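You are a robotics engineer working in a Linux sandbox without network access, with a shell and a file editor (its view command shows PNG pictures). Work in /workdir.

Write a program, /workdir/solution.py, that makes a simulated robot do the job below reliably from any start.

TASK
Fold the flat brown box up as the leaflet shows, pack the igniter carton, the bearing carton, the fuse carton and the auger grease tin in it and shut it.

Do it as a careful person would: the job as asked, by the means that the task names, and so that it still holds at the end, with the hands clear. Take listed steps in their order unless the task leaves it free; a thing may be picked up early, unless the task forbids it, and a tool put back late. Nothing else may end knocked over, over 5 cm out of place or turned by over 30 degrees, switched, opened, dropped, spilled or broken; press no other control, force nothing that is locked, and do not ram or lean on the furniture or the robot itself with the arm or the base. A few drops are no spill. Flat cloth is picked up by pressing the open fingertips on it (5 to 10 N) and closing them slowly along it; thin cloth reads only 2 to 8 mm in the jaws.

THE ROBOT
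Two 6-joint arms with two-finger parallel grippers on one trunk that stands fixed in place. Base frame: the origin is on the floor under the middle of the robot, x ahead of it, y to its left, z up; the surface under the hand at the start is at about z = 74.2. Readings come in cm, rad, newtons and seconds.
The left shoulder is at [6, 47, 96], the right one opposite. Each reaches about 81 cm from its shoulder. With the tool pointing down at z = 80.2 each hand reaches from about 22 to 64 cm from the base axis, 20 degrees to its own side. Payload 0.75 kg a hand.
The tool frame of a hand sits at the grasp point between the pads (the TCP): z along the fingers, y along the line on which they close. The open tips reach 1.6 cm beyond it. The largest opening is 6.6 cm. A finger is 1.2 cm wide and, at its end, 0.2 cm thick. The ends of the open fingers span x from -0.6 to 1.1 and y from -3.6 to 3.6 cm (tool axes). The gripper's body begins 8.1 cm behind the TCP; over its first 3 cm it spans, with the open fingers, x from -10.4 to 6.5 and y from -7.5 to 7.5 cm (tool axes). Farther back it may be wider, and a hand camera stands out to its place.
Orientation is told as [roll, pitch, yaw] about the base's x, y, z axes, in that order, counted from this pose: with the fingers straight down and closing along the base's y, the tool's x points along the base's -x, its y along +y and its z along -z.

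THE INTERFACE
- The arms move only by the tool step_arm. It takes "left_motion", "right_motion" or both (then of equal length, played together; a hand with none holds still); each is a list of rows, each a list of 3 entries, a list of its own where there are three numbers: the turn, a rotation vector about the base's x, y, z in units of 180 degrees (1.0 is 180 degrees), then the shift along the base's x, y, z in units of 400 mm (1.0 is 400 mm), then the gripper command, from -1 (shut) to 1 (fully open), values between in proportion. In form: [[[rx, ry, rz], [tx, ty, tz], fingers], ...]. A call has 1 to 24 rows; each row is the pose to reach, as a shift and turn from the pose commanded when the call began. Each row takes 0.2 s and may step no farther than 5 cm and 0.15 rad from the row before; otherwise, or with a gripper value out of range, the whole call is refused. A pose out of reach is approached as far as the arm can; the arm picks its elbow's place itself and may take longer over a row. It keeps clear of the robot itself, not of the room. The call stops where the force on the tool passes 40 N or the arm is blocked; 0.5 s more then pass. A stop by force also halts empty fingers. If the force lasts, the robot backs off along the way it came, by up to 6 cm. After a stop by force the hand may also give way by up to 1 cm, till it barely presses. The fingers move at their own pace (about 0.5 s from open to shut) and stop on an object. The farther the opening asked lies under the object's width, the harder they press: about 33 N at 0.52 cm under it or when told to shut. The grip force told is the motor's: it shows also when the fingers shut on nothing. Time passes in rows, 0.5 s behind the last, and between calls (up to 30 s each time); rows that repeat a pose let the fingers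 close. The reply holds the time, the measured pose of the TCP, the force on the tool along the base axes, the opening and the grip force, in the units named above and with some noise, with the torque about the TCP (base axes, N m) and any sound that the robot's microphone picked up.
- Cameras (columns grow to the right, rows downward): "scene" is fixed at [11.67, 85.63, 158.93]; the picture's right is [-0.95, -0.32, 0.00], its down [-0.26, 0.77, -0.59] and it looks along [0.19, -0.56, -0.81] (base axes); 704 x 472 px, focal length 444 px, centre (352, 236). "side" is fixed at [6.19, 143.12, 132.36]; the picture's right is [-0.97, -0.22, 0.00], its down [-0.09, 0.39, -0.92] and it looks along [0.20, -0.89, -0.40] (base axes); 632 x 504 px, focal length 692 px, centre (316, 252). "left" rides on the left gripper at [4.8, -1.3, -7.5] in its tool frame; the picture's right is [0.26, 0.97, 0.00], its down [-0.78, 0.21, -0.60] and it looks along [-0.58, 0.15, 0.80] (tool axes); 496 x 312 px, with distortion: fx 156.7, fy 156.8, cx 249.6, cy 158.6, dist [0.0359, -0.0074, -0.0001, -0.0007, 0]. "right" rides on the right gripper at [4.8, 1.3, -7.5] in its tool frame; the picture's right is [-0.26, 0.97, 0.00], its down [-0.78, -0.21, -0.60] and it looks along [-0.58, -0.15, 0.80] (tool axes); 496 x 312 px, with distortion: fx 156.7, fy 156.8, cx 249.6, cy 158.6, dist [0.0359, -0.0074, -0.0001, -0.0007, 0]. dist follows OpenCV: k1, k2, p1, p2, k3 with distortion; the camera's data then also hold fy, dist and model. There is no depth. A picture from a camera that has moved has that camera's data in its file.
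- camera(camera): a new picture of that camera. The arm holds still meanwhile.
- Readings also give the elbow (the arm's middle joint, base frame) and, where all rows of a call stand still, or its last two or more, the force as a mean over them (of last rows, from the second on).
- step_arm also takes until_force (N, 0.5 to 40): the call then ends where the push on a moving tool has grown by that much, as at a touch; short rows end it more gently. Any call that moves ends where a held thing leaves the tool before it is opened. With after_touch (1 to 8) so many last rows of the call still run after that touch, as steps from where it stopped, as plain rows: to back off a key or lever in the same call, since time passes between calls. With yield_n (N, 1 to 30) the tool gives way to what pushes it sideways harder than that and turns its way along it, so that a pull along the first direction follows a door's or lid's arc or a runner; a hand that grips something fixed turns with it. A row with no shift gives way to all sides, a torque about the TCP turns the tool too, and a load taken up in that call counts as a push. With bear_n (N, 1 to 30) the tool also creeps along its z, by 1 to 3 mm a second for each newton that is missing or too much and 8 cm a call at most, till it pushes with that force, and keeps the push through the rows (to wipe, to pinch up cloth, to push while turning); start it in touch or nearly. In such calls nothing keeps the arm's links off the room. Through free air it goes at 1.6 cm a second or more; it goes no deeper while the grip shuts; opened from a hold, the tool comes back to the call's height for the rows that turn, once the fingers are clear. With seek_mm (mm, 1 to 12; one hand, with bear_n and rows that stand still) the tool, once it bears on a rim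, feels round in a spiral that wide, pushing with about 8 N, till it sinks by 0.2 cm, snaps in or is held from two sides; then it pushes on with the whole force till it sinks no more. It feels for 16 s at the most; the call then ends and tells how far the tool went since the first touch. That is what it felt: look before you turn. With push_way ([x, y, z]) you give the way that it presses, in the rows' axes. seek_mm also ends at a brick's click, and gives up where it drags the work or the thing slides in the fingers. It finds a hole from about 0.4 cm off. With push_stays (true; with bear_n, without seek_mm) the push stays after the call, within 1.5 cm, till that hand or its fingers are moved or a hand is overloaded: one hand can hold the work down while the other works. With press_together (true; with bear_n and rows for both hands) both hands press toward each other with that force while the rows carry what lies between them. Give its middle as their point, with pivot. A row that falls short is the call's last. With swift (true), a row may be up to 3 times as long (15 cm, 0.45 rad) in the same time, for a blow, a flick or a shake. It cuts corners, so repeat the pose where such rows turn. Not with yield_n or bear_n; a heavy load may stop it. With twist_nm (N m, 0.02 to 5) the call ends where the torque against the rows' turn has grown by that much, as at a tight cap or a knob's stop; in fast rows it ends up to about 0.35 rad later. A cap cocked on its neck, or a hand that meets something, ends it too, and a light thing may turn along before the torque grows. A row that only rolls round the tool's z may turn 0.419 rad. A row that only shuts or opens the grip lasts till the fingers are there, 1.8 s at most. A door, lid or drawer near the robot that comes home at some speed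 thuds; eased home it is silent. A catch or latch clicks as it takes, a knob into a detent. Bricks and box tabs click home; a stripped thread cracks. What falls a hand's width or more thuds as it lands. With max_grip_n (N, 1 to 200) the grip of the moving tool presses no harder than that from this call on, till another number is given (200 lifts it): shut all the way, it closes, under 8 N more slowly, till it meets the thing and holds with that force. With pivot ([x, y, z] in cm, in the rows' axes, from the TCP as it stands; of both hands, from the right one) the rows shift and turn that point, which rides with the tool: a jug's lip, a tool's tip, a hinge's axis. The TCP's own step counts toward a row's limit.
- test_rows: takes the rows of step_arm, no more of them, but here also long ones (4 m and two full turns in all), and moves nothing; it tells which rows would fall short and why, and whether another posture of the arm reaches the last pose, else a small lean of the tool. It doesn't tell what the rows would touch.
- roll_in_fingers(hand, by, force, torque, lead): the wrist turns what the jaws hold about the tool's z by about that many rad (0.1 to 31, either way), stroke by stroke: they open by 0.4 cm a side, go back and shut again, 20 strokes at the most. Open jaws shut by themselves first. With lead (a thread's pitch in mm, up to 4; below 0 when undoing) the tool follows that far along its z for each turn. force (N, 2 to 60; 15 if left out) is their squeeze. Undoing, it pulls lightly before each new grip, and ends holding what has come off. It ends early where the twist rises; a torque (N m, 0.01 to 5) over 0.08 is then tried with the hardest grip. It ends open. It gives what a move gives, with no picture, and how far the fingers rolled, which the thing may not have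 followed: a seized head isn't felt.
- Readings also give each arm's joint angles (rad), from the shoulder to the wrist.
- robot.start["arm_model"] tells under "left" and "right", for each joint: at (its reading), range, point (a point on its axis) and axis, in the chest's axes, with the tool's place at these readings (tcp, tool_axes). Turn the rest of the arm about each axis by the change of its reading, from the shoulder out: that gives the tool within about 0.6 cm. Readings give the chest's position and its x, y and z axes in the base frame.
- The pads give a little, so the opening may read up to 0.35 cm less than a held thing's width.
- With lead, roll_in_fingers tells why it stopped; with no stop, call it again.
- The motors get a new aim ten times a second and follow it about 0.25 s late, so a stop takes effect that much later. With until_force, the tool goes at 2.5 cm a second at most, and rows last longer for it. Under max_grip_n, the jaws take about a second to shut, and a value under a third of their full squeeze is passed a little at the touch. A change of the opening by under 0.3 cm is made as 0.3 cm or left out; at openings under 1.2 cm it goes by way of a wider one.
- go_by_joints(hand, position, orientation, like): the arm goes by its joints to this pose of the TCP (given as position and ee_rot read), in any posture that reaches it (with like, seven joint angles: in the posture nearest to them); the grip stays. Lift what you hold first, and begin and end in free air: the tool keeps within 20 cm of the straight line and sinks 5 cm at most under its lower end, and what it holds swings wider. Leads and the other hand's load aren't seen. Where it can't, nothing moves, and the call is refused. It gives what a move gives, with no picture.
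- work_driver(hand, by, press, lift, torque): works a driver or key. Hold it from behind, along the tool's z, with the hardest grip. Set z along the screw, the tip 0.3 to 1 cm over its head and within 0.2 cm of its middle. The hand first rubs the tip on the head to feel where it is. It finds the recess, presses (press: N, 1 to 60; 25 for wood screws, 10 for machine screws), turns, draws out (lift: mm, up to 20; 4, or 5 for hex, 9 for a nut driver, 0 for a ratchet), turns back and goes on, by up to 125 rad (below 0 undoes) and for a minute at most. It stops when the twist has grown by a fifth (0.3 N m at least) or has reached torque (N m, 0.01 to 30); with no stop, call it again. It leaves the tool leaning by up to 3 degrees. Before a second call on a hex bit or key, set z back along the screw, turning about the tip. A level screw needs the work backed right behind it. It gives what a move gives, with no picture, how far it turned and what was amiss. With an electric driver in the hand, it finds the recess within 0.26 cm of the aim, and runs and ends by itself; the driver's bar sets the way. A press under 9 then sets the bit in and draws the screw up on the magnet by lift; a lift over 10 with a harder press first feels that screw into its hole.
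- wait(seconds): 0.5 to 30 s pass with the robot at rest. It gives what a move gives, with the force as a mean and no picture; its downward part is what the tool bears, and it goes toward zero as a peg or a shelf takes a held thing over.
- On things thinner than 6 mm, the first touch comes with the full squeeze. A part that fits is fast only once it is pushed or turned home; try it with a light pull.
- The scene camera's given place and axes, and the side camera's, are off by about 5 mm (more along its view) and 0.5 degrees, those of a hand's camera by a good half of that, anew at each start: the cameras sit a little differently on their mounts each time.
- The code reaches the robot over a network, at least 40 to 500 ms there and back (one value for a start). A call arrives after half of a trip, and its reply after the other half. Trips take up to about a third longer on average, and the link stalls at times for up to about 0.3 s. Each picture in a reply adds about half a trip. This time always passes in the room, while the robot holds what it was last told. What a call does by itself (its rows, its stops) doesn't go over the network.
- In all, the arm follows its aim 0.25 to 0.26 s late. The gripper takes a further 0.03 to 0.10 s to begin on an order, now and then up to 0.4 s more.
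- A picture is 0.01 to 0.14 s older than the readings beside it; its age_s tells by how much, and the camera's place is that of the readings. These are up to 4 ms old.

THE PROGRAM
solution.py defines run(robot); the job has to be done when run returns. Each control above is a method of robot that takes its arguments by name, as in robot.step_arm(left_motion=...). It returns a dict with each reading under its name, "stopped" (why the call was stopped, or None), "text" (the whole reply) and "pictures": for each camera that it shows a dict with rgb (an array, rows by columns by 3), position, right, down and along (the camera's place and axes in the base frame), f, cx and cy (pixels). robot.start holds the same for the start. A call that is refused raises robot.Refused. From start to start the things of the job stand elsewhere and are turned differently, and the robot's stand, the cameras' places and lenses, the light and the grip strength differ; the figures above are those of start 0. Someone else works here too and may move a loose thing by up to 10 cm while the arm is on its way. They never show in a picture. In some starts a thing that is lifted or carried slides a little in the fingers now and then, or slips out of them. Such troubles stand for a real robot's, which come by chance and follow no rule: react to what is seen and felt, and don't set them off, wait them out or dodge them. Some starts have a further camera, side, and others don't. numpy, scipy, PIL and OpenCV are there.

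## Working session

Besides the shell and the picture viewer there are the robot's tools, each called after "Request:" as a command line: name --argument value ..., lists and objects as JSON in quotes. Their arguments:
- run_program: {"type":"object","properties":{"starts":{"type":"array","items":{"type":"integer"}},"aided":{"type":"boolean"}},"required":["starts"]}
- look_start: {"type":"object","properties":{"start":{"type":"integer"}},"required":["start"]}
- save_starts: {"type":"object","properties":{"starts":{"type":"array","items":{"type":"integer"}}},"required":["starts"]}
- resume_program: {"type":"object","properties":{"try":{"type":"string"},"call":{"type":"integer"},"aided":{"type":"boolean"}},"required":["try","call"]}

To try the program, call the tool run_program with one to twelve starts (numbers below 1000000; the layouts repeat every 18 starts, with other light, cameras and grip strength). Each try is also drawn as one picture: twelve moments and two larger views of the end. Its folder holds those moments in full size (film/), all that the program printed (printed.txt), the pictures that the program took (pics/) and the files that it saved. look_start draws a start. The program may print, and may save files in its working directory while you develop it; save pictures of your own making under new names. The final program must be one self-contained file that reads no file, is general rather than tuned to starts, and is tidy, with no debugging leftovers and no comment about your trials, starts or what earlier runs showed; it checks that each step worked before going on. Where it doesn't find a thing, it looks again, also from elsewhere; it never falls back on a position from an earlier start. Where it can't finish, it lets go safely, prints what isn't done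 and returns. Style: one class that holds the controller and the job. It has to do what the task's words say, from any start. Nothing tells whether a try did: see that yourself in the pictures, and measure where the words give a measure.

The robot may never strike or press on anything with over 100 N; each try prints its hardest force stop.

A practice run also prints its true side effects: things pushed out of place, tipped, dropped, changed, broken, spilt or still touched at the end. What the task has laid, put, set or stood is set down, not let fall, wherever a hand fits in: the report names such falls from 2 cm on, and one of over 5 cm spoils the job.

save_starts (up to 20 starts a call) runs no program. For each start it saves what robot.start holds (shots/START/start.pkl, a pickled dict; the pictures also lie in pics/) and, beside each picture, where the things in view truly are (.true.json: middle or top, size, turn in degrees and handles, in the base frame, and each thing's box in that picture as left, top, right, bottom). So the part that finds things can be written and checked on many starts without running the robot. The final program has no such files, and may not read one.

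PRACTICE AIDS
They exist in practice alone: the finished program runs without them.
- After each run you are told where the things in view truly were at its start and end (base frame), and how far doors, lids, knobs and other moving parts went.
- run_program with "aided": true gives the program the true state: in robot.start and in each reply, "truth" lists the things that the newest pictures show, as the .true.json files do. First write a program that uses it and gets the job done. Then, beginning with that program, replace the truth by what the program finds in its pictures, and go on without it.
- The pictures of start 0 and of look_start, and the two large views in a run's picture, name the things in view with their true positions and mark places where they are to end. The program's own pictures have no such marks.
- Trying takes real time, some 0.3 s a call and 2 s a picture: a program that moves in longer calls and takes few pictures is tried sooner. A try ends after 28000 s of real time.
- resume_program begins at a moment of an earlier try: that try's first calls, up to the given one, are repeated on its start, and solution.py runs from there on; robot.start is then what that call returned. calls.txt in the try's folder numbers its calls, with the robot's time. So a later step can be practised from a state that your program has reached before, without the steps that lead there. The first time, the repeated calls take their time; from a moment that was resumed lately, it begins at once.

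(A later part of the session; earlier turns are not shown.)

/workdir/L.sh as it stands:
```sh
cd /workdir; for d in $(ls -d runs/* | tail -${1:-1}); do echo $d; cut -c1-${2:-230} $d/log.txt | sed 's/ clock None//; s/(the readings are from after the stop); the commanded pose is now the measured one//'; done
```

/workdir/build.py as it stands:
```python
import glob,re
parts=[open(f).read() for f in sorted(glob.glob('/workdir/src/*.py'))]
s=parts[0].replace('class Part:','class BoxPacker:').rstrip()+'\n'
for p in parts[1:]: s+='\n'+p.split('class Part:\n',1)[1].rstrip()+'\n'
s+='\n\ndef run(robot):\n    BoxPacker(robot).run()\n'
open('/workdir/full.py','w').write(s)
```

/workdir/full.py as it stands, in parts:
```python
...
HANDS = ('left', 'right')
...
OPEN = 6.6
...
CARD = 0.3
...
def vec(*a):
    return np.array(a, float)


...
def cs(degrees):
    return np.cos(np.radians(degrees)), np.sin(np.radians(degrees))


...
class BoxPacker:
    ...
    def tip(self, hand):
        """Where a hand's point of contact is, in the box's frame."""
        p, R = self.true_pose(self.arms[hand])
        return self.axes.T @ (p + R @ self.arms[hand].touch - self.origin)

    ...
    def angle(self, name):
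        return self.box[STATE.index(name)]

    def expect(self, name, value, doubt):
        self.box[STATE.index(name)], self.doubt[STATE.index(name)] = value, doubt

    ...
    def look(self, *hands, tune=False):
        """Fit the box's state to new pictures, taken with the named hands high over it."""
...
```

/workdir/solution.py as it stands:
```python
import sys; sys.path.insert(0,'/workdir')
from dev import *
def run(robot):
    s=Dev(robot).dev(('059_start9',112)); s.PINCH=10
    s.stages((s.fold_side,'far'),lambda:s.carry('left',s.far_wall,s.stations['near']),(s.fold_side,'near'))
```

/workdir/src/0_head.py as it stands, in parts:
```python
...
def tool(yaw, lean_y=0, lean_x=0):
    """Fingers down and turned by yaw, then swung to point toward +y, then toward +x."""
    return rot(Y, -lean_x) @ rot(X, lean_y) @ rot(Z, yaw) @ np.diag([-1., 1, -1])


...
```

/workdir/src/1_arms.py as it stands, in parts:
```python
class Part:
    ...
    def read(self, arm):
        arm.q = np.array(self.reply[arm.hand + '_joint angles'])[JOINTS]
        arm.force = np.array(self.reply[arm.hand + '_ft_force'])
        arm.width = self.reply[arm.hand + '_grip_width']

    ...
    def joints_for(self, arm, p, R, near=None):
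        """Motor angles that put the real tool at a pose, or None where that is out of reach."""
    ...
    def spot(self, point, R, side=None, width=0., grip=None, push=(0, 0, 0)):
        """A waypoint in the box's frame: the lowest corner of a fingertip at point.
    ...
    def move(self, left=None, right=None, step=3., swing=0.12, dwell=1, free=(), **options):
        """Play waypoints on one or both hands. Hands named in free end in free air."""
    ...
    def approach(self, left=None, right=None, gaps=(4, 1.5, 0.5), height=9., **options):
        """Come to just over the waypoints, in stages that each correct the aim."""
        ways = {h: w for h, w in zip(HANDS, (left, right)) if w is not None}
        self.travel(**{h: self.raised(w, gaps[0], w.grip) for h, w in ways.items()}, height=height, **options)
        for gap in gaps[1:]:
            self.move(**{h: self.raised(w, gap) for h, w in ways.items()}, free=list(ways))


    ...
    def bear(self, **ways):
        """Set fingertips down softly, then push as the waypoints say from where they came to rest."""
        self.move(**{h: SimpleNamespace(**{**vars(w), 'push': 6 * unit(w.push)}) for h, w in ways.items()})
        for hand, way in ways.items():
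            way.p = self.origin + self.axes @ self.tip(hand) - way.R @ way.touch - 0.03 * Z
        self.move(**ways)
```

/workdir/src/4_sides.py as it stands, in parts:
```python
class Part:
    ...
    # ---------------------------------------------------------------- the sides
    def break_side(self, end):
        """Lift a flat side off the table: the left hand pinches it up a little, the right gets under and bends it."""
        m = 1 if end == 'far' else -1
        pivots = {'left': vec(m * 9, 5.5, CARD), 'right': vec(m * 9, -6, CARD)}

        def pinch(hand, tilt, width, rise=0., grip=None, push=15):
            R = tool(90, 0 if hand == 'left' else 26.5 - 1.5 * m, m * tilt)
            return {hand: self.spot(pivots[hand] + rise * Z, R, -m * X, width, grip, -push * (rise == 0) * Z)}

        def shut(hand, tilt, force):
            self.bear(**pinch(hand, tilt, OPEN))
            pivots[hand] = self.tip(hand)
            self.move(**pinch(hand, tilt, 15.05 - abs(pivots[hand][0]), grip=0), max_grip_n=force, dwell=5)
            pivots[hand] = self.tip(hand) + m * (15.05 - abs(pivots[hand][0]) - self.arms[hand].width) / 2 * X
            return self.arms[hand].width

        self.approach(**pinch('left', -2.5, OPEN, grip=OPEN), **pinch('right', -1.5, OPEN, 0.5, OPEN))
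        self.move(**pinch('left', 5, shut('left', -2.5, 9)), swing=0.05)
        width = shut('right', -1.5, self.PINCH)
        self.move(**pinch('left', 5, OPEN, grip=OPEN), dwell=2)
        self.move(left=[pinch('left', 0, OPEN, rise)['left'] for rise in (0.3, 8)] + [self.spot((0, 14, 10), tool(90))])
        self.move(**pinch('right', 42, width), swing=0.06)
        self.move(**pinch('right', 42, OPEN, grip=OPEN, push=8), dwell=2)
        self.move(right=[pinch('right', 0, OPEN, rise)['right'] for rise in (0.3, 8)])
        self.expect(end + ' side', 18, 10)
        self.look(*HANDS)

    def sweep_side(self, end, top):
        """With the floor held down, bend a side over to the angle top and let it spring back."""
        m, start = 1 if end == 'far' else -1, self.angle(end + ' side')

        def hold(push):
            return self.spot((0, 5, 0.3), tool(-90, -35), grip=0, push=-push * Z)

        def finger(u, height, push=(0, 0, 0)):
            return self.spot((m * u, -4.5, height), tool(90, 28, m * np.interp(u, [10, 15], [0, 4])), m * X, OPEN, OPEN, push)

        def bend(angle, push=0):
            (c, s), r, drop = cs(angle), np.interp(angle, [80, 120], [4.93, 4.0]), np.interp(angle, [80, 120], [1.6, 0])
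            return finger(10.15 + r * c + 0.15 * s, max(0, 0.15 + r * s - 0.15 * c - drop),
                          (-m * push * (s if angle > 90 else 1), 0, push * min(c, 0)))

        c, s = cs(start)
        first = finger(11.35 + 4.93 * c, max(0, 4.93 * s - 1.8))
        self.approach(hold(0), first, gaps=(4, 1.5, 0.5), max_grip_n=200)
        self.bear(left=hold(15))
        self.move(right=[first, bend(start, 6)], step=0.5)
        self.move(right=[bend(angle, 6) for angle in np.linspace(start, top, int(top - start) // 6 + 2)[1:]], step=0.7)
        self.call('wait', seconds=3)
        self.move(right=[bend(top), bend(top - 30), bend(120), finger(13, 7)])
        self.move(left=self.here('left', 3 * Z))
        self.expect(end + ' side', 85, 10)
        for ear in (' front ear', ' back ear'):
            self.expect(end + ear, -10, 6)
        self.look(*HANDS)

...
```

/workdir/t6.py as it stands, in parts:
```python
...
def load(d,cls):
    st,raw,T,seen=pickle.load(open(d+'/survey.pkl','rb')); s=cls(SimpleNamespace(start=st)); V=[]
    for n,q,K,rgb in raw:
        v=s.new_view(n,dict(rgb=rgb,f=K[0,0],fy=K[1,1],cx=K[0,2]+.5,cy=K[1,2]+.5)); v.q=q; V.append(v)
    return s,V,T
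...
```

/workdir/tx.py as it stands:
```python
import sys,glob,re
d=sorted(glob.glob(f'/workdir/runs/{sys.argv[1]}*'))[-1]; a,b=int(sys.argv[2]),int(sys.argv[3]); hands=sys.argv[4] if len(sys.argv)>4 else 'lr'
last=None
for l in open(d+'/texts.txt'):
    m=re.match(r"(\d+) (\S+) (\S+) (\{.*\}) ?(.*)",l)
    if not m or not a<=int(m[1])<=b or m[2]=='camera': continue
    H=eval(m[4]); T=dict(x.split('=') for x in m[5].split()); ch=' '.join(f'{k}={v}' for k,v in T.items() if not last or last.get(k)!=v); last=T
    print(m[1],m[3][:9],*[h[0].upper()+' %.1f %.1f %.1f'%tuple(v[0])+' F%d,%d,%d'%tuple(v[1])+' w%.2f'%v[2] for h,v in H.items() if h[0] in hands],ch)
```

Request:
resume_program --try "059_start9" --call 112 --aided true

```text
start 9: the program ran to its end; ended at 357 s after 81 calls; force stops 0; side effects: none; picture: runs/060_start9/film.png
truly, at the start (base frame, cm): flat brown box middle [28.5, 15.0, 74.3], turned 23.0 degrees; igniter carton middle [35.4, -37.2, 75.3], turned 180.0 degrees; flat brown box inside top [28.4, 15.2, 74.5], turned 23.0 degrees; bearing carton middle [21.9, -25.7, 75.2], turned -153.0 degrees; fuse carton middle [43.8, -10.2, 75.2], turned 83.0 degrees; auger grease tin middle [25.2, -14.2, 75.3], turned -73.0 degrees; flat brown box front wall middle [33.0, 4.3, 74.3], turned to -0.0 degrees (shut 90.0, open 0.0); flat brown box wall top middle [34.0, 1.7, 74.3], turned to -0.0 degrees (shut 90.0, open 0.0); flat brown box inner wall middle [35.1, -0.8, 74.3], turned to -0.0 degrees (shut 90.0, open 0.0); flat brown box right front ear middle [44.6, 9.0, 74.3], turned to -0.0 degrees (shut 90.0, open 0.0); flat brown box right side middle [40.2, 19.8, 74.3], turned to 0.0 degrees (shut 90.0, open 0.0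); flat brown box left front ear middle [21.4, -0.7, 74.3], turned to -0.0 degrees (shut 90.0, open 0.0); flat brown box left side middle [16.8, 10.2, 74.3], turned to 0.0 degrees (shut 90.0, open 0.0); flat brown box back wall middle [24.0, 25.8, 74.3], turned to -0.0 degrees (shut 90.0, open 0.0); box leaflet middle [60.7, 19.2, 87.5], turned -87.0 degrees; flat brown box right back ear middle [35.7, 30.5, 74.3], turned to 0.0 degrees (shut 90.0, open 0.0)
truly, at the end (base frame, cm): flat brown box middle [35.3, 7.4, 74.4], turned 6.0 degrees; igniter carton middle [35.4, -37.2, 75.3], turned 180.0 degrees; flat brown box inside top [35.3, 7.6, 74.5], turned 6.0 degrees; bearing carton middle [21.9, -25.7, 75.2], turned -153.0 degrees; fuse carton middle [30.1, -30.5, 75.2], turned 0.0 degrees; auger grease tin middle [29.3, -22.6, 75.3], turned 157.0 degrees; flat brown box back wall middle [34.2, 19.0, 74.3], turned to -0.0 degrees (shut 90.0, open 0.0); flat brown box front wall middle [36.5, -4.1, 74.4], turned to 0.0 degrees (shut 90.0, open 0.0); flat brown box wall top middle [36.7, -6.9, 74.4], turned to 0.1 degrees (shut 90.0, open 0.0); flat brown box inner wall middle [37.0, -9.6, 74.4], turned to -0.0 degrees (shut 90.0, open 0.0); flat brown box lid middle [33.1, 30.1, 74.3], turned to 0.0 degrees (shut 90.0, open 0.0); flat brown box left front ear middle [23.9, -5.5, 74.4], turned to 0.1 degrees (shut 90.0, open 0.0); flat brown box right back ear middle [46.7, 20.2, 74.4], turned to 0.0 degrees (shut 90.0, open 0.0); flat brown box right lid wing middle [44.6, 31.5, 74.4], turned to 0.0 degrees (shut 90.0, open 0.0); flat brown box left back ear middle [21.7, 17.7, 74.4], turned to 0.1 degrees (shut 90.0, open 0.0); flat brown box left lid wing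 middle [21.5, 29.2, 74.4], turned to 0.0 degrees (shut 90.0, open 0.0)
truly, parts that move: flat brown box front wall turns from 90 (shut) to 0 (open) degrees: -0 at the start, -0 to -0 on the way, 0 at the end; flat brown box wall top turns from 90 (shut) to 0 (open) degrees: -0 at the start, -0 to 0.2 on the way, 0.1 at the end; flat brown box inner wall turns from 90 (shut) to 0 (open) degrees: -0 at the start, -0 to -0 on the way, -0 at the end; flat brown box right front ear turns from 90 (shut) to 0 (open) degrees: -0 at the start, -0 to -0 on the way, 0 at the end; flat brown box right side turns from 90 (shut) to 0 (open) degrees: 0 at the start, 0 to 10.5 on the way, 0 at the end; flat brown box left front ear turns from 90 (shut) to 0 (open) degrees: -0 at the start, -0 to 0.1 on the way, 0.1 at the end; flat brown box left side turns from 90 (shut) to 0 (open) degrees: 0 at the start, 0 to 0.1 on the way, 0.1 at the end; flat brown box back wall turns from 90 (shut) to 0 (open) degrees: -0 at the start, -0 to -0 on the way, -0 at the end
```

```bash
cd /workdir && ./L.sh; python3 tx.py 060 116 129
```

```text
runs/060_start9
#133 break_side 33.1 7.1 4.0 e[ 0.1 -0.6 -0.3] q=0.96
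#153 break_side 34.3 7.0 3.6 e[ 0.1 -0.6 -0.4] q=0.97
#173 break_side 34.8 7.0 4.4 e[ 0.1 -0.6 -0.4] q=1.00
#193 break_side 35.4 6.8 5.3 e[ 0.1 -0.6 -0.6] q=1.00
FAILED Trouble('the far side does not come up') ['fold_side:956']
x=35.3 y=7.4 yaw=5.86
116 move L 9.0 5.5 0.7 F-4,2,2 w6.55 R 8.9 -6.1 1.3 F-4,-5,2 w6.59 x=32.5 y=7.7 yaw=3.22
117 move L 9.1 5.5 0.4 F2,-3,14 w6.55 R 9.0 -6.0 1.3 F-5,-2,2 w6.59 
118 move L 9.1 5.5 0.4 F0,0,19 w6.55 R 9.0 -6.0 1.3 F-4,-3,2 w6.59 
119 move L 9.1 5.5 0.4 F3,-4,21 w5.91 R 9.0 -6.0 1.3 F-4,-4,1 w6.59 
120 move L 9.2 5.6 0.4 F3,-1,22 w5.72 R 9.1 -5.9 1.3 F-3,-3,2 w6.59 x=32.4 y=7.8 fS=8.4
121 move L 9.2 5.6 0.4 F3,-2,22 w5.72 R 9.0 -5.9 0.3 F-1,-2,7 w6.59 fS=8.5
122 move L 9.1 5.5 0.4 F4,-2,22 w5.72 R 9.1 -6.0 0.2 F-2,-1,17 w6.57 
123 move L 9.1 5.5 0.4 F3,-2,22 w5.70 R 9.0 -6.0 0.2 F1,1,21 w5.78 fS=8.6
124 move L 9.1 5.6 0.4 F-1,1,20 w6.55 R 9.0 -6.0 0.2 F0,2,20 w5.78 
125 move L -0.1 14.1 9.8 F3,-3,-2 w6.59 R 8.9 -6.0 0.2 F0,1,20 w5.78 fS=8.5
126 move L -0.1 14.1 9.8 F2,-2,-2 w6.59 R 8.3 -6.5 -1.5 F0,4,7 w0.00 x=33.1 y=7.5 yaw=4
127 move L -0.2 14.2 9.8 F2,-2,-2 w6.59 R 9.4 -6.4 0.4 F0,-3,5 w6.48 x=33
128 move L -0.1 14.2 9.8 F2,-2,-1 w6.59 R 9.3 -6.0 8.3 F2,3,-2 w6.55 y=7.7 yaw=4.29
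129 move L 0.8 14.9 21.8 F-1,0,-4 w6.59 R -1.7 -12.0 21.8 F3,3,0 w6.55 
```

```bash
cd /workdir && python3 - <<'E'
p='src/4_sides.py'; s=open(p).read()
a=s.index("        width = shut('right', -1.5, self.PINCH)"); b=s.index("        self.expect(end + ' side', 18, 10)")
s=s[:a]+'''        right = shut('right', -1.5, self.PINCH)
        self.move(**pinch('left', 5, OPEN, grip=OPEN), dwell=2)
        left = shut('left', -1.5, self.PINCH)
        for tilt in (8, 20, 42):
            self.move(**pinch('left', tilt, left), **pinch('right', tilt, right), swing=0.06)
        self.move(**pinch('left', 42, OPEN, grip=OPEN, push=8), **pinch('right', 42, OPEN, grip=OPEN, push=8), dwell=2)
        self.move(*([pinch(hand, 0, OPEN, rise)[hand] for rise in (0.3, 8)] for hand in HANDS))
'''+s[b:]
open(p,'w').write(s)
E
python3 build.py; sed -i 's/PINCH=10/PINCH=11/' solution.py; sed -i 's/for _ in range(4):\n            if self.angle(name) < 11/XX/' src/4_sides.py
```

```text
(no output)
```

Request:
resume_program --try "059_start9" --call 112 --aided true

```text
start 9: the program ran to its end; ended at 237 s after 17 calls; force stops 0; side effects: spares box is still touched; spares box right side is still touched; picture: runs/061_start9/film.png
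truly, at the start (base frame, cm): flat brown box middle [28.5, 15.0, 74.3], turned 23.0 degrees; igniter carton middle [35.4, -37.2, 75.3], turned 180.0 degrees; flat brown box inside top [28.4, 15.2, 74.5], turned 23.0 degrees; bearing carton middle [21.9, -25.7, 75.2], turned -153.0 degrees; fuse carton middle [43.8, -10.2, 75.2], turned 83.0 degrees; auger grease tin middle [25.2, -14.2, 75.3], turned -73.0 degrees; flat brown box front wall middle [33.0, 4.3, 74.3], turned to -0.0 degrees (shut 90.0, open 0.0); flat brown box wall top middle [34.0, 1.7, 74.3], turned to -0.0 degrees (shut 90.0, open 0.0); flat brown box inner wall middle [35.1, -0.8, 74.3], turned to -0.0 degrees (shut 90.0, open 0.0); flat brown box right front ear middle [44.6, 9.0, 74.3], turned to -0.0 degrees (shut 90.0, open 0.0); flat brown box right side middle [40.2, 19.8, 74.3], turned to 0.0 degrees (shut 90.0, open 0.0); flat brown box left front ear middle [21.4, -0.7, 74.3], turned to -0.0 degrees (shut 90.0, open 0.0); flat brown box left side middle [16.8, 10.2, 74.3], turned to 0.0 degrees (shut 90.0, open 0.0); flat brown box back wall middle [24.0, 25.8, 74.3], turned to -0.0 degrees (shut 90.0, open 0.0); box leaflet middle [60.7, 19.2, 87.5], turned -87.0 degrees; flat brown box right back ear middle [35.7, 30.5, 74.3], turned to 0.0 degrees (shut 90.0, open 0.0)
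truly, at the end (base frame, cm): flat brown box middle [31.7, 7.6, 74.3], turned 4.0 degrees; igniter carton middle [35.4, -37.2, 75.3], turned 180.0 degrees; flat brown box inside top [31.7, 7.8, 74.5], turned 4.0 degrees; bearing carton middle [21.9, -25.7, 75.2], turned -153.0 degrees; fuse carton middle [30.1, -30.5, 75.2], turned 0.0 degrees; auger grease tin middle [29.3, -22.6, 75.3], turned 157.0 degrees; flat brown box right front ear middle [44.9, -3.2, 75.4], turned to 0.0 degrees (shut 90.0, open 0.0); flat brown box right side middle [44.1, 8.5, 75.4], turned to 25.9 degrees (shut 90.0, open 0.0); flat brown box right back ear middle [43.2, 20.1, 75.4], turned to 0.0 degrees (shut 90.0, open 0.0); flat brown box front wall middle [32.6, -4.0, 74.4], turned to 0.0 degrees (shut 90.0, open 0.0); flat brown box back wall middle [30.9, 19.2, 74.3], turned to 0.0 degrees (shut 90.0, open 0.0); flat brown box wall top middle [32.8, -6.8, 74.4], turned to 0.2 degrees (shut 90.0, open 0.0); flat brown box inner wall middle [33.0, -9.5, 74.4], turned to -0.0 degrees (shut 90.0, open 0.0); flat brown box right lid wing middle [41.7, 31.5, 74.4], turned to 0.0 degrees (shut 90.0, open 0.0); box leaflet middle [60.7, 19.2, 87.5], turned -87.0 degrees; flat brown box lid middle [30.1, 30.3, 74.4], turned to -0.0 degrees (shut 90.0, open 0.0)
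truly, parts that move: flat brown box front wall turns from 90 (shut) to 0 (open) degrees: -0 at the start, -0 to -0 on the way, 0 at the end; flat brown box wall top turns from 90 (shut) to 0 (open) degrees: -0 at the start, -0 to 0.2 on the way, 0.2 at the end; flat brown box inner wall turns from 90 (shut) to 0 (open) degrees: -0 at the start, -0 to -0 on the way, -0 at the end; flat brown box right front ear turns from 90 (shut) to 0 (open) degrees: -0 at the start, -0 to -0 on the way, 0 at the end; flat brown box right side turns from 90 (shut) to 0 (open) degrees: 0 at the start, 0 to 25.9 on the way, 25.9 at the end; flat brown box left front ear turns from 90 (shut) to 0 (open) degrees: -0 at the start, -0 to -0 on the way, 0 at the end; flat brown box left side turns from 90 (shut) to 0 (open) degrees: 0 at the start, 0 to 0 on the way, 0 at the end; flat brown box back wall turns from 90 (shut) to 0 (open) degrees: -0 at the start, -0 to -0 on the way, 0 at the end
```

```bash
cd /workdir && ./L.sh; python3 tx.py 061 120 133
```

```text
runs/061_start9
FAILED Trouble('the left hand cannot reach [42.4 13.2 77.7]') ['fold_side:955', 'break_side:916', 'move:254', 'plan:228']
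x=31.7 y=7.6 yaw=4 fS=25.9
120 move L 9.0 5.5 0.4 F4,-3,22 w5.81 R 9.3 -5.8 1.5 F-2,-3,1 w6.59 x=32.4 y=7.8 yaw=3.72 fS=8.5
121 move L 9.0 5.5 0.5 F4,-1,21 w5.81 R 9.1 -6.1 0.3 F0,-2,10 w6.59 fS=8.6
122 move L 9.0 5.6 0.4 F4,-2,22 w5.81 R 9.1 -6.1 0.1 F0,1,18 w6.57 
123 move L 9.1 5.6 0.4 F3,-2,22 w5.81 R 9.0 -6.1 0.2 F0,0,20 w5.74 fS=8.7
124 move L 9.0 5.6 0.4 F0,0,18 w6.52 R 9.0 -6.1 0.2 F0,0,20 w5.72 
125 move L 9.1 5.5 0.3 F-3,4,7 w6.59 R 9.0 -6.1 0.2 F-1,-2,21 w5.74 
126 move L 9.1 5.5 0.5 F0,0,20 w6.59 R 9.0 -6.1 0.2 F1,2,20 w5.72 
127 move L 9.0 5.5 0.4 F4,-2,21 w5.81 R 9.0 -6.1 0.2 F2,1,19 w5.66 fS=8.8
128 move L 9.0 5.6 0.4 F5,-4,22 w5.57 R 9.5 -6.1 0.1 F6,6,19 w4.64 x=32.3 fS=19.5
129 move L 9.0 5.8 0.3 F4,-2,18 w4.60 R 9.2 -6.2 0.2 F3,3,22 w4.08 x=31.7 y=7.6 yaw=4 fS=25.9
```

```bash
cd /workdir && python3 - <<'E'
p='src/4_sides.py'; s=open(p).read()
a=s.index("    def break_side"); b=s.index("    def sweep_side")
s=s[:a]+'''    def break_side(self, end):
        """Lift a flat side off the table: the left hand pinches it up a little, the right catches its edge and bends it."""
        m = 1 if end == 'far' else -1
        pivot = vec(m * 9, 3.5, CARD)

        def pinch(tilt, width, rise=0., grip=None, push=15):
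            return self.spot(pivot + rise * Z, tool(90, -14, m * tilt), -m * X, width, grip, -push * (rise == 0) * Z)

        def catch(angle, gap=0., push=0, rise=0.):
            c, s = cs(angle)
            point = (m * (10.15 + 4.93 * c + 0.15 * s + gap), -5.5, max(0.05, 4.93 * s - 0.75) + rise)
            return self.spot(point, tool(90, 28, -3 * m), m * X, OPEN, OPEN, push * vec(-m * c, 0, 0.3 * s))

        self.approach(pinch(-2.5, OPEN, grip=OPEN), catch(9, 0.6, rise=0.3), gaps=(4, 1.5, 0.6))
        self.bear(left=pinch(-2.5, OPEN))
        pivot = self.tip('left')
        self.move(pinch(-2.5, 15.05 - abs(pivot[0]), grip=0), max_grip_n=9, dwell=5)
        self.move(pinch(5, self.arms['left'].width), swing=0.04)
        self.move(right=[catch(9, 0.6), catch(9, 0.2), catch(9, push=9)], step=0.25)
        self.move(pinch(5, OPEN, grip=OPEN, push=19), dwell=2)
        for a, b in ((9, 20), (20, 35), (35, 55)):
            self.move(right=[catch(angle, push=9) for angle in np.linspace(a, b, 6)[1:]])
        self.move(right=[catch(40), catch(22, 0.5), catch(22, 0.7, rise=7)], step=1.5)
        self.move([pinch(0, OPEN, rise) for rise in (0.3, 8)])
        self.expect(end + ' side', 22, 10)
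        self.look(*HANDS)

'''+s[b:]
s=s.replace("for _ in range(4):\n            if self.angle(name) < 11","for _ in range(2):\n            if self.angle(name) < 11")
open(p,'w').write(s)
E
python3 build.py
```

```text
(no output)
```

Request:
resume_program --try "059_start9" --call 112 --aided true

```text
start 9: the program ran to its end; ended at 277 s after 39 calls; force stops 0; side effects: none; picture: runs/062_start9/film.png
truly, at the start (base frame, cm): flat brown box middle [28.5, 15.0, 74.3], turned 23.0 degrees; igniter carton middle [35.4, -37.2, 75.3], turned 180.0 degrees; flat brown box inside top [28.4, 15.2, 74.5], turned 23.0 degrees; bearing carton middle [21.9, -25.7, 75.2], turned -153.0 degrees; fuse carton middle [43.8, -10.2, 75.2], turned 83.0 degrees; auger grease tin middle [25.2, -14.2, 75.3], turned -73.0 degrees; flat brown box front wall middle [33.0, 4.3, 74.3], turned to -0.0 degrees (shut 90.0, open 0.0); flat brown box wall top middle [34.0, 1.7, 74.3], turned to -0.0 degrees (shut 90.0, open 0.0); flat brown box inner wall middle [35.1, -0.8, 74.3], turned to -0.0 degrees (shut 90.0, open 0.0); flat brown box right front ear middle [44.6, 9.0, 74.3], turned to -0.0 degrees (shut 90.0, open 0.0); flat brown box right side middle [40.2, 19.8, 74.3], turned to 0.0 degrees (shut 90.0, open 0.0); flat brown box left front ear middle [21.4, -0.7, 74.3], turned to -0.0 degrees (shut 90.0, open 0.0); flat brown box left side middle [16.8, 10.2, 74.3], turned to 0.0 degrees (shut 90.0, open 0.0); flat brown box back wall middle [24.0, 25.8, 74.3], turned to -0.0 degrees (shut 90.0, open 0.0); box leaflet middle [60.7, 19.2, 87.5], turned -87.0 degrees; flat brown box right back ear middle [35.7, 30.5, 74.3], turned to 0.0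 degrees (shut 90.0, open 0.0)
truly, at the end (base frame, cm): flat brown box middle [31.0, 8.6, 74.4], turned 1.0 degrees; igniter carton middle [35.4, -37.2, 75.3], turned 180.0 degrees; flat brown box inside top [31.0, 8.8, 74.5], turned 1.0 degrees; bearing carton middle [21.9, -25.7, 75.2], turned -153.0 degrees; fuse carton middle [30.1, -30.5, 75.2], turned 0.0 degrees; auger grease tin middle [29.3, -22.6, 75.3], turned 157.0 degrees; flat brown box wall top middle [31.2, -5.8, 74.4], turned to 0.2 degrees (shut 90.0, open 0.0); flat brown box front wall middle [31.2, -3.0, 74.4], turned to 0.1 degrees (shut 90.0, open 0.0); flat brown box back wall middle [30.9, 20.2, 74.4], turned to 0.0 degrees (shut 90.0, open 0.0); flat brown box inner wall middle [31.2, -8.6, 74.4], turned to -0.0 degrees (shut 90.0, open 0.0); flat brown box lid middle [30.8, 31.3, 74.4], turned to -0.0 degrees (shut 90.0, open 0.0); flat brown box right back ear middle [43.5, 20.3, 74.4], turned to 0.0 degrees (shut 90.0, open 0.0); flat brown box left front ear middle [18.6, -3.3, 74.4], turned to 0.0 degrees (shut 90.0, open 0.0); flat brown box right front ear middle [43.8, -3.0, 74.4], turned to 0.0 degrees (shut 90.0, open 0.0); flat brown box right lid wing middle [42.4, 31.8, 74.4], turned to 0.0 degrees (shut 90.0, open 0.0); flat brown box left back ear middle [18.3, 20.0, 74.4], turned to 0.1 degrees (shut 90.0, open 0.0)
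truly, parts that move: flat brown box front wall turns from 90 (shut) to 0 (open) degrees: -0 at the start, -0 to 0.1 on the way, 0.1 at the end; flat brown box wall top turns from 90 (shut) to 0 (open) degrees: -0 at the start, -0 to 0.2 on the way, 0.2 at the end; flat brown box inner wall turns from 90 (shut) to 0 (open) degrees: -0 at the start, -0 to -0 on the way, -0 at the end; flat brown box right front ear turns from 90 (shut) to 0 (open) degrees: -0 at the start, -0 to -0 on the way, 0 at the end; flat brown box right side turns from 90 (shut) to 0 (open) degrees: 0 at the start, 0 to 7.3 on the way, 0.9 at the end; flat brown box left front ear turns from 90 (shut) to 0 (open) degrees: -0 at the start, -0 to -0 on the way, 0 at the end; flat brown box left side turns from 90 (shut) to 0 (open) degrees: 0 at the start, 0 to 0 on the way, 0 at the end; flat brown box back wall turns from 90 (shut) to 0 (open) degrees: -0 at the start, -0 to -0 on the way, 0 at the end
```

```bash
cd /workdir && ./L.sh; python3 tx.py 062 117 128
```

```text
runs/062_start9
#132 break_side 31.9 7.6 1.6 e[ 0.1 -0.6 -0.3] q=0.96
#151 break_side 31.2 8.0 0.4 e[ 0.2 -0.6 -0.4] q=0.95
FAILED Trouble('the far side does not come up') ['fold_side:956']
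x=31 y=8.6
117 move L 9.1 3.6 0.3 F-1,0,16 w6.54 R 15.8 -5.4 1.2 F-5,-4,2 w6.59 x=32.5 y=7.7 yaw=3.22
118 move L 9.1 3.6 0.3 F2,-2,23 w6.54 R 15.9 -5.4 1.2 F-5,-5,1 w6.59 
119 move L 9.2 3.7 0.3 F5,-4,19 w5.95 R 15.9 -5.4 1.2 F-4,-4,1 w6.59 x=32.6 y=7.8
120 move L 9.2 3.9 0.3 F1,2,19 w5.42 R 15.9 -5.3 1.2 F-3,-3,2 w6.59 x=32.3 y=7.9 yaw=3.72 fS=7.3
121 move L 9.2 3.9 0.3 F-1,1,23 w5.42 R 14.8 -5.4 0.1 F12,4,-2 w6.59 fS=7.2
122 move L 9.1 3.9 0.3 F-1,2,22 w6.57 R 14.5 -5.2 0.1 F11,5,-2 w6.59 x=32 y=8 yaw=2.93
123 move L 9.0 3.9 0.3 F-4,3,25 w6.59 R 14.3 -5.3 0.5 F10,6,-5 w6.59 x=31.8 y=8.1 yaw=2.15 fS=5.9
124 move L 9.0 3.9 0.3 F-3,2,25 w6.57 R 12.8 -4.8 1.9 F6,5,-2 w6.59 y=8.2 yaw=1.86
125 move L 9.0 3.9 0.3 F-1,3,25 w6.57 R 12.1 -4.9 3.4 F6,5,-2 w6.59 
126 move L 9.0 3.9 0.3 F-2,2,25 w6.57 R 15.7 -5.6 8.3 F0,0,-2 w6.59 
127 move L 9.3 3.6 8.4 F0,0,-3 w6.59 R 15.7 -5.5 8.4 F0,1,-2 w6.59 
128 move L 0.8 15.0 21.9 F4,-4,0 w6.59 R -1.8 -12.0 21.6 F5,4,0 w6.59 
```

```bash
cd /workdir && cat > t8.py <<'E'
import pickle,sys
from dev import *
class R: start=pickle.load(open('shots/9/start.pkl','rb'))
s=BoxPacker(R)
for m,box in ((1,(32.5,7.3,0)),(1,(31,7.3,3)),(1,(33,9,-3)),(-1,(39.8,3,10)),(-1,(40.3,5,0))):
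    s.box[:3]=box
    for hand,v,leans in (('left',5.5,(10,0,-10,-20)),('right',-6,(15,25,35))):
        o=[]
        for lean in leans:
            r=[]
            for t in (-2,20,35):
                w=s.spot((m*9.3,v,.3),tool(90,lean,m*t),-m*X,5.5); q=s.joints_for(s.arms[hand],w.p,w.R)
                r.append('-' if q is None else '%d/%d/%d'%tuple(np.degrees(q[[1,3,4]])))
            o.append(f'{lean}: '+' '.join(r))
        print(m,box,hand[0],' | '.join(o))
E
python3 t8.py
```

```text
1 (32.5, 7.3, 0) l 10: 52/-6/71 43/-28/50 - | 0: 48/1/60 39/-24/37 37/-58/32 | -10: 45/11/50 36/-15/24 34/-72/19 | -20: 42/25/43 34/11/13 33/-121/10
1 (32.5, 7.3, 0) r 15: 64/12/64 51/-11/37 48/-46/28 | 25: 58/24/50 48/2/22 46/-59/13 | 35: 55/41/41 47/43/14 -
1 (31, 7.3, 3) l 10: 49/-5/68 41/-28/50 39/-51/47 | 0: 45/1/57 37/-26/37 36/-58/34 | -10: 42/11/47 34/-20/23 33/-74/22 | -20: 39/27/38 32/2/10 31/-117/13
1 (31, 7.3, 3) r 15: 63/13/64 51/-10/36 48/-46/26 | 25: 57/24/51 47/5/22 45/-59/11 | 35: 55/41/42 46/47/15 -
1 (33, 9, -3) l 10: 52/-6/70 42/-29/48 - | 0: 48/1/60 38/-23/35 36/-61/28 | -10: 45/12/51 35/-11/23 33/-76/16 | -20: 43/26/45 34/21/14 32/-142/8
1 (33, 9, -3) r 15: 67/11/66 54/-12/40 51/-44/32 | 25: 59/22/50 49/-2/24 47/-56/17 | 35: 55/39/40 48/32/13 -
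-1 (39.8, 3, 10) l 10: 42/-5/61 47/14/75 54/24/87 | 0: 38/-2/47 42/20/62 49/30/76 | -10: 34/2/33 38/28/51 45/38/66 | -20: 31/14/18 35/42/41 41/49/57
-1 (39.8, 3, 10) r 15: 36/15/33 44/27/61 53/33/80 | 25: 34/40/25 42/40/54 50/42/72 | 35: 34/72/25 41/55/50 48/53/66
-1 (40.3, 5, 0) l 10: 37/-7/55 44/9/74 52/18/89 | 0: 33/-2/42 40/17/64 48/24/80 | -10: 30/7/30 37/26/55 45/32/72 | -20: 28/30/19 34/39/47 42/42/65
-1 (40.3, 5, 0) r 15: 39/9/34 46/29/57 54/37/74 | 25: 37/28/22 43/42/48 50/47/64 | 35: 36/73/17 41/60/41 47/60/57
```

```bash
cd /workdir && python3 - <<'E'
p='src/4_sides.py'; s=open(p).read()
a=s.index("    def break_side"); b=s.index("    def sweep_side")
s=s[:a]+'''    def break_side(self, end):
        """Lift a flat side: both hands pinch from its edge to the floor, tilt, take a deeper hold in turn and bend it."""
        m = 1 if end == 'far' else -1
        pivots = {'left': vec(m * 9.1, 5.5, CARD), 'right': vec(m * 9.1, -6, CARD)}

        def pinch(hands, tilt, width=None, rise=0., grip=None, push=19):
            return {hand: self.spot(pivots[hand] + rise * Z, tool(90, 0 if hand == 'left' else 26.5 - 1.5 * m, m * tilt), -m * X,
                                    width or self.arms[hand].width, grip, -push * (rise == 0) * Z) for hand in hands}

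        def shut(hands, force):
            self.bear(**pinch(hands, -2.5, OPEN))
            pivots.update({hand: self.tip(hand) for hand in hands})
            self.move(**pinch(hands, -2.5, 6.0, grip=3.8), max_grip_n=force, dwell=5)

        self.approach(**pinch(HANDS, -2.5, OPEN, grip=OPEN), gaps=(4, 1.5, 0.6))
        shut(HANDS, self.PINCH[0])
        self.move(**pinch(HANDS, 5), swing=0.04)
        for hand in HANDS:
            self.move(**pinch([hand], 5, OPEN, grip=OPEN), dwell=2)
            shut([hand], self.PINCH[1])
        for tilt in (8, 20, 32):
            self.move(**pinch(HANDS, tilt), swing=0.05)
        self.move(**pinch(HANDS, 32, OPEN, grip=OPEN, push=8), dwell=2)
        self.move(*([pinch([hand], 0, OPEN, rise)[hand] for rise in (0.3, 8)] for hand in HANDS))
        self.expect(end + ' side', 18, 10)
        self.look(*HANDS)

'''+s[b:]
open(p,'w').write(s)
E
python3 build.py; sed -i 's/PINCH=11/PINCH=(9,11)/' solution.py
```

```text
(no output)
```

Request:
resume_program --try "059_start9" --call 112 --aided true

```text
start 9: the program ran to its end; ended at 239 s after 18 calls; force stops 0; side effects: spares box is still touched; spares box right side is still touched; picture: runs/063_start9/film.png
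truly, at the start (base frame, cm): flat brown box middle [28.5, 15.0, 74.3], turned 23.0 degrees; igniter carton middle [35.4, -37.2, 75.3], turned 180.0 degrees; flat brown box inside top [28.4, 15.2, 74.5], turned 23.0 degrees; bearing carton middle [21.9, -25.7, 75.2], turned -153.0 degrees; fuse carton middle [43.8, -10.2, 75.2], turned 83.0 degrees; auger grease tin middle [25.2, -14.2, 75.3], turned -73.0 degrees; flat brown box front wall middle [33.0, 4.3, 74.3], turned to -0.0 degrees (shut 90.0, open 0.0); flat brown box wall top middle [34.0, 1.7, 74.3], turned to -0.0 degrees (shut 90.0, open 0.0); flat brown box inner wall middle [35.1, -0.8, 74.3], turned to -0.0 degrees (shut 90.0, open 0.0); flat brown box right front ear middle [44.6, 9.0, 74.3], turned to -0.0 degrees (shut 90.0, open 0.0); flat brown box right side middle [40.2, 19.8, 74.3], turned to 0.0 degrees (shut 90.0, open 0.0); flat brown box left front ear middle [21.4, -0.7, 74.3], turned to -0.0 degrees (shut 90.0, open 0.0); flat brown box left side middle [16.8, 10.2, 74.3], turned to 0.0 degrees (shut 90.0, open 0.0); flat brown box back wall middle [24.0, 25.8, 74.3], turned to -0.0 degrees (shut 90.0, open 0.0); box leaflet middle [60.7, 19.2, 87.5], turned -87.0 degrees; flat brown box right back ear middle [35.7, 30.5, 74.3], turned to 0.0 degrees (shut 90.0, open 0.0)
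truly, at the end (base frame, cm): flat brown box middle [31.8, 7.6, 74.3], turned 4.0 degrees; igniter carton middle [35.4, -37.2, 75.3], turned 180.0 degrees; flat brown box inside top [31.8, 7.7, 74.5], turned 4.0 degrees; bearing carton middle [21.9, -25.7, 75.2], turned -153.0 degrees; fuse carton middle [30.1, -30.5, 75.2], turned 0.0 degrees; auger grease tin middle [29.3, -22.6, 75.3], turned 157.0 degrees; flat brown box right front ear middle [44.8, -3.4, 75.6], turned to 0.0 degrees (shut 90.0, open 0.0); flat brown box right side middle [44.0, 8.4, 75.6], turned to 30.7 degrees (shut 90.0, open 0.0); flat brown box right back ear middle [43.3, 19.9, 75.6], turned to 0.0 degrees (shut 90.0, open 0.0); flat brown box front wall middle [32.5, -4.0, 74.4], turned to 0.0 degrees (shut 90.0, open 0.0); flat brown box back wall middle [31.0, 19.2, 74.3], turned to 0.0 degrees (shut 90.0, open 0.0); flat brown box wall top middle [32.7, -6.8, 74.4], turned to 0.2 degrees (shut 90.0, open 0.0); flat brown box inner wall middle [32.9, -9.6, 74.4], turned to -0.0 degrees (shut 90.0, open 0.0); flat brown box right lid wing middle [41.9, 31.3, 74.4], turned to 0.0 degrees (shut 90.0, open 0.0); box leaflet middle [60.7, 19.2, 87.5], turned -87.0 degrees; flat brown box lid middle [30.3, 30.2, 74.4], turned to -0.0 degrees (shut 90.0, open 0.0)
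truly, parts that move: flat brown box front wall turns from 90 (shut) to 0 (open) degrees: -0 at the start, -0 to -0 on the way, 0 at the end; flat brown box wall top turns from 90 (shut) to 0 (open) degrees: -0 at the start, -0 to 0.2 on the way, 0.2 at the end; flat brown box inner wall turns from 90 (shut) to 0 (open) degrees: -0 at the start, -0 to -0 on the way, -0 at the end; flat brown box right front ear turns from 90 (shut) to 0 (open) degrees: -0 at the start, -0 to -0 on the way, 0 at the end; flat brown box right side turns from 90 (shut) to 0 (open) degrees: 0 at the start, 0 to 30.7 on the way, 30.7 at the end; flat brown box left front ear turns from 90 (shut) to 0 (open) degrees: -0 at the start, -0 to -0 on the way, 0 at the end; flat brown box left side turns from 90 (shut) to 0 (open) degrees: 0 at the start, 0 to 0 on the way, 0 at the end; flat brown box back wall turns from 90 (shut) to 0 (open) degrees: -0 at the start, -0 to -0 on the way, 0 at the end
```

```bash
cd /workdir && ./L.sh; python3 tx.py 063 118 134
```

```text
runs/063_start9
FAILED Trouble('the left hand cannot reach [42.5 13.3 77.1]') ['fold_side:954', 'break_side:915', 'move:254', 'plan:228']
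x=31.8 y=7.6 yaw=4 fS=30.7
118 move L 9.1 5.6 0.3 F5,-5,25 w6.57 R 9.1 -6.2 0.2 F6,6,21 w6.54 x=32.5 y=7.7 yaw=3.22
119 move L 9.2 5.5 0.4 F5,-5,25 w5.91 R 9.1 -6.2 0.2 F5,5,23 w5.91 
120 move L 9.2 5.6 0.4 F5,-4,24 w5.87 R 9.1 -6.3 0.2 F9,9,22 w5.66 fS=9.3
121 move L 9.1 5.6 0.4 F2,-2,24 w6.52 R 9.2 -6.3 0.2 F8,9,22 w5.66 x=32.4 fS=9.2
122 move L 9.1 5.5 0.4 F-5,3,8 w6.59 R 9.1 -6.3 0.1 F6,7,22 w5.66 
123 move L 9.1 5.6 0.3 F3,-2,24 w6.59 R 9.1 -6.3 0.2 F8,9,22 w5.66 
124 move L 9.0 5.5 0.4 F5,-4,28 w5.85 R 9.1 -6.3 0.2 F3,3,18 w5.62 
125 move L 9.0 5.5 0.4 F4,-4,27 w5.85 R 9.1 -6.5 0.2 F-2,-2,21 w6.52 
126 move L 9.0 5.5 0.4 F4,-3,27 w5.85 R 9.2 -6.4 0.2 F-8,-10,11 w6.57 
127 move L 9.0 5.5 0.4 F4,-3,27 w5.83 R 9.3 -6.4 0.1 F7,8,24 w6.55 fS=9.3
128 move L 9.0 5.6 0.4 F3,-3,26 w5.83 R 9.1 -6.3 0.1 F5,4,26 w5.59 
129 move L 9.1 5.6 0.4 F4,-2,24 w5.49 R 9.5 -6.5 0.1 F7,6,20 w4.79 x=32.3 fS=21.4
130 move L 9.1 5.7 0.3 F3,-2,27 w4.58 R 9.6 -6.5 0.3 F6,6,25 w4.33 x=31.8 y=7.6 yaw=4 fS=30.7
```

```bash
cd /workdir && python3 - <<'E'
p='src/4_sides.py'; s=open(p).read()
a=s.index("        for tilt in (8, 20, 32):"); b=s.index("        self.expect(end + ' side', 18, 10)")
s=s[:a]+'''        for tilt in (9, 24):
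            self.move(**pinch(HANDS, tilt), swing=0.05)
            pivots.update({hand: vec(m * (15.0 - self.arms[hand].width - 0.3), *pivots[hand][1:]) for hand in HANDS})
        self.move(**pinch(['right'], 24), max_grip_n=16)
        self.move(**pinch(['left'], 24, OPEN, grip=OPEN), dwell=2)
        self.move(**pinch(['right'], 42), swing=0.05)
        self.move(**pinch(['right'], 42, OPEN, grip=OPEN, push=8), dwell=2)
        self.move(*([pinch([hand], 0, OPEN, rise)[hand] for rise in (0.3, 8)] for hand in HANDS))
'''+s[b:]
s=s.replace("6.0, grip=3.8)","6.0, grip=4.1)")
open(p,'w').write(s)
E
python3 build.py
```

```text
(no output)
```

Request:
resume_program --try "059_start9" --call 112 --aided true

```text
start 9: the program ran to its end; ended at 386 s after 98 calls; force stops 0; side effects: none; picture: runs/064_start9/film.png
truly, at the start (base frame, cm): flat brown box middle [28.5, 15.0, 74.3], turned 23.0 degrees; igniter carton middle [35.4, -37.2, 75.3], turned 180.0 degrees; flat brown box inside top [28.4, 15.2, 74.5], turned 23.0 degrees; bearing carton middle [21.9, -25.7, 75.2], turned -153.0 degrees; fuse carton middle [43.8, -10.2, 75.2], turned 83.0 degrees; auger grease tin middle [25.2, -14.2, 75.3], turned -73.0 degrees; flat brown box front wall middle [33.0, 4.3, 74.3], turned to -0.0 degrees (shut 90.0, open 0.0); flat brown box wall top middle [34.0, 1.7, 74.3], turned to -0.0 degrees (shut 90.0, open 0.0); flat brown box inner wall middle [35.1, -0.8, 74.3], turned to -0.0 degrees (shut 90.0, open 0.0); flat brown box right front ear middle [44.6, 9.0, 74.3], turned to -0.0 degrees (shut 90.0, open 0.0); flat brown box right side middle [40.2, 19.8, 74.3], turned to 0.0 degrees (shut 90.0, open 0.0); flat brown box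 left front ear middle [21.4, -0.7, 74.3], turned to -0.0 degrees (shut 90.0, open 0.0); flat brown box left side middle [16.8, 10.2, 74.3], turned to 0.0 degrees (shut 90.0, open 0.0); flat brown box back wall middle [24.0, 25.8, 74.3], turned to -0.0 degrees (shut 90.0, open 0.0); box leaflet middle [60.7, 19.2, 87.5], turned -87.0 degrees; flat brown box right back ear middle [35.7, 30.5, 74.3], turned to 0.0 degrees (shut 90.0, open 0.0)
truly, at the end (base frame, cm): flat brown box middle [40.4, 4.2, 74.4], turned 9.0 degrees; igniter carton middle [35.4, -37.2, 75.3], turned 180.0 degrees; flat brown box inside top [40.3, 4.3, 74.5], turned 9.0 degrees; bearing carton middle [21.9, -25.7, 75.2], turned -153.0 degrees; fuse carton middle [30.1, -30.5, 75.2], turned 0.0 degrees; auger grease tin middle [29.3, -22.6, 75.3], turned 157.0 degrees; flat brown box left front ear middle [30.5, -8.8, 76.8], turned to -37.0 degrees (shut 90.0, open 0.0); flat brown box right back ear middle [49.2, 17.3, 76.7], turned to -9.5 degrees (shut 90.0, open 0.0); flat brown box back wall middle [38.5, 15.6, 74.3], turned to -0.0 degrees (shut 90.0, open 0.0); flat brown box front wall middle [42.3, -7.3, 74.4], turned to 0.1 degrees (shut 90.0, open 0.0); flat brown box wall top middle [42.7, -10.1, 74.4], turned to 0.1 degrees (shut 90.0, open 0.0); flat brown box inner wall middle [43.2, -12.8, 74.4], turned to -0.0 degrees (shut 90.0, open 0.0); flat brown box lid middle [36.7, 26.6, 74.3], turned to 0.0 degrees (shut 90.0, open 0.0); box leaflet middle [60.7, 19.2, 87.5], turned -87.0 degrees; flat brown box right front ear middle [53.0, -5.6, 76.7], turned to -9.5 degrees (shut 90.0, open 0.0); flat brown box left back ear middle [27.0, 13.1, 76.8], turned to -37.0 degrees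 (shut 90.0, open 0.0)
truly, parts that move: flat brown box front wall turns from 90 (shut) to 0 (open) degrees: -0 at the start, -0 to 0.3 on the way, 0.1 at the end; flat brown box wall top turns from 90 (shut) to 0 (open) degrees: -0 at the start, -0 to 0.2 on the way, 0.1 at the end; flat brown box inner wall turns from 90 (shut) to 0 (open) degrees: -0 at the start, -0 to -0 on the way, -0 at the end; flat brown box right front ear turns from 90 (shut) to 0 (open) degrees: -0 at the start, -25.7 to -0 on the way, -9.5 at the end; flat brown box right side turns from 90 (shut) to 0 (open) degrees: 0 at the start, 0 to 145.6 on the way, 84 at the end; flat brown box left front ear turns from 90 (shut) to 0 (open) degrees: -0 at the start, -71 to -0 on the way, -37 at the end; flat brown box left side turns from 90 (shut) to 0 (open) degrees: 0 at the start, 0 to 158.6 on the way, 91 at the end; flat brown box back wall turns from 90 (shut) to 0 (open) degrees: -0 at the start, -0 to 0.1 on the way, -0 at the end
```

```bash
cd /workdir && ./L.sh; python3 tx.py 064 128 136
```

```text
runs/064_start9
#140 break_side 32.4 6.9 4.4 e[ 0.1 -0.6 -0.4] q=0.96 fS=18
#156 sweep_side 32.1 7.2 4.0 e[ 0.1 -0.5 -0.3] q=0.96 fS=86 fFE=-11 fBE=-8
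== fold_side('far',) saved 156 real 99
#167 carry 40.3 3.3 9.8 e[ 0.1 -0.6 -0.1] q=0.91
== <lambda> saved 167 real 117
#194 break_side 40.5 3.1 8.5 e[ 0.1 -0.7 -0.3] q=0.91 nS=24
#210 sweep_side 40.5 3.5 9.0 e[ 0.1 -0.7 -0.1] q=0.83 nS=92 nFE=-10~6(-37) nBE=-12~6(-37)
== fold_side('near',) saved 210 real 214
128 move L 9.1 5.6 0.4 F2,-2,25 w5.74 R 9.1 -6.4 0.1 F6,4,25 w5.55 x=32.4 y=7.7 yaw=2.93 fS=8.3
129 move L 9.2 5.6 0.4 F5,-3,24 w4.90 R 9.3 -6.5 0.1 F6,6,21 w4.71 x=32 yaw=3.22 fS=19
130 move L 9.7 5.7 0.3 F1,-3,26 w4.62 R 9.7 -6.4 0.3 F-4,-5,31 w4.54 y=7.6 fS=32.8
131 move L 9.7 5.6 0.4 F1,-3,28 w4.62 R 9.8 -6.4 0.3 F-3,-2,28 w4.54 
132 move L 9.6 5.7 0.3 F-2,2,22 w6.40 R 9.8 -6.5 0.2 F0,1,26 w4.54 
133 move L 9.7 5.7 0.4 F-2,2,21 w6.40 R 9.8 -6.2 0.3 F-7,-7,31 w4.52 fS=48.8
134 move L 9.6 5.7 0.4 F-1,1,22 w6.40 R 9.8 -6.4 0.3 F-5,-6,0 w6.59 x=32.1 yaw=4 fS=18.7
135 move L 10.1 5.8 8.3 F0,0,-3 w6.59 R 10.3 -6.5 8.2 F0,0,-3 w6.59 x=32.3 y=7.5 yaw=4.79
136 move L 0.7 15.0 21.6 F3,-4,1 w6.59 R -1.5 -12.0 21.6 F3,4,0 w6.59 
```

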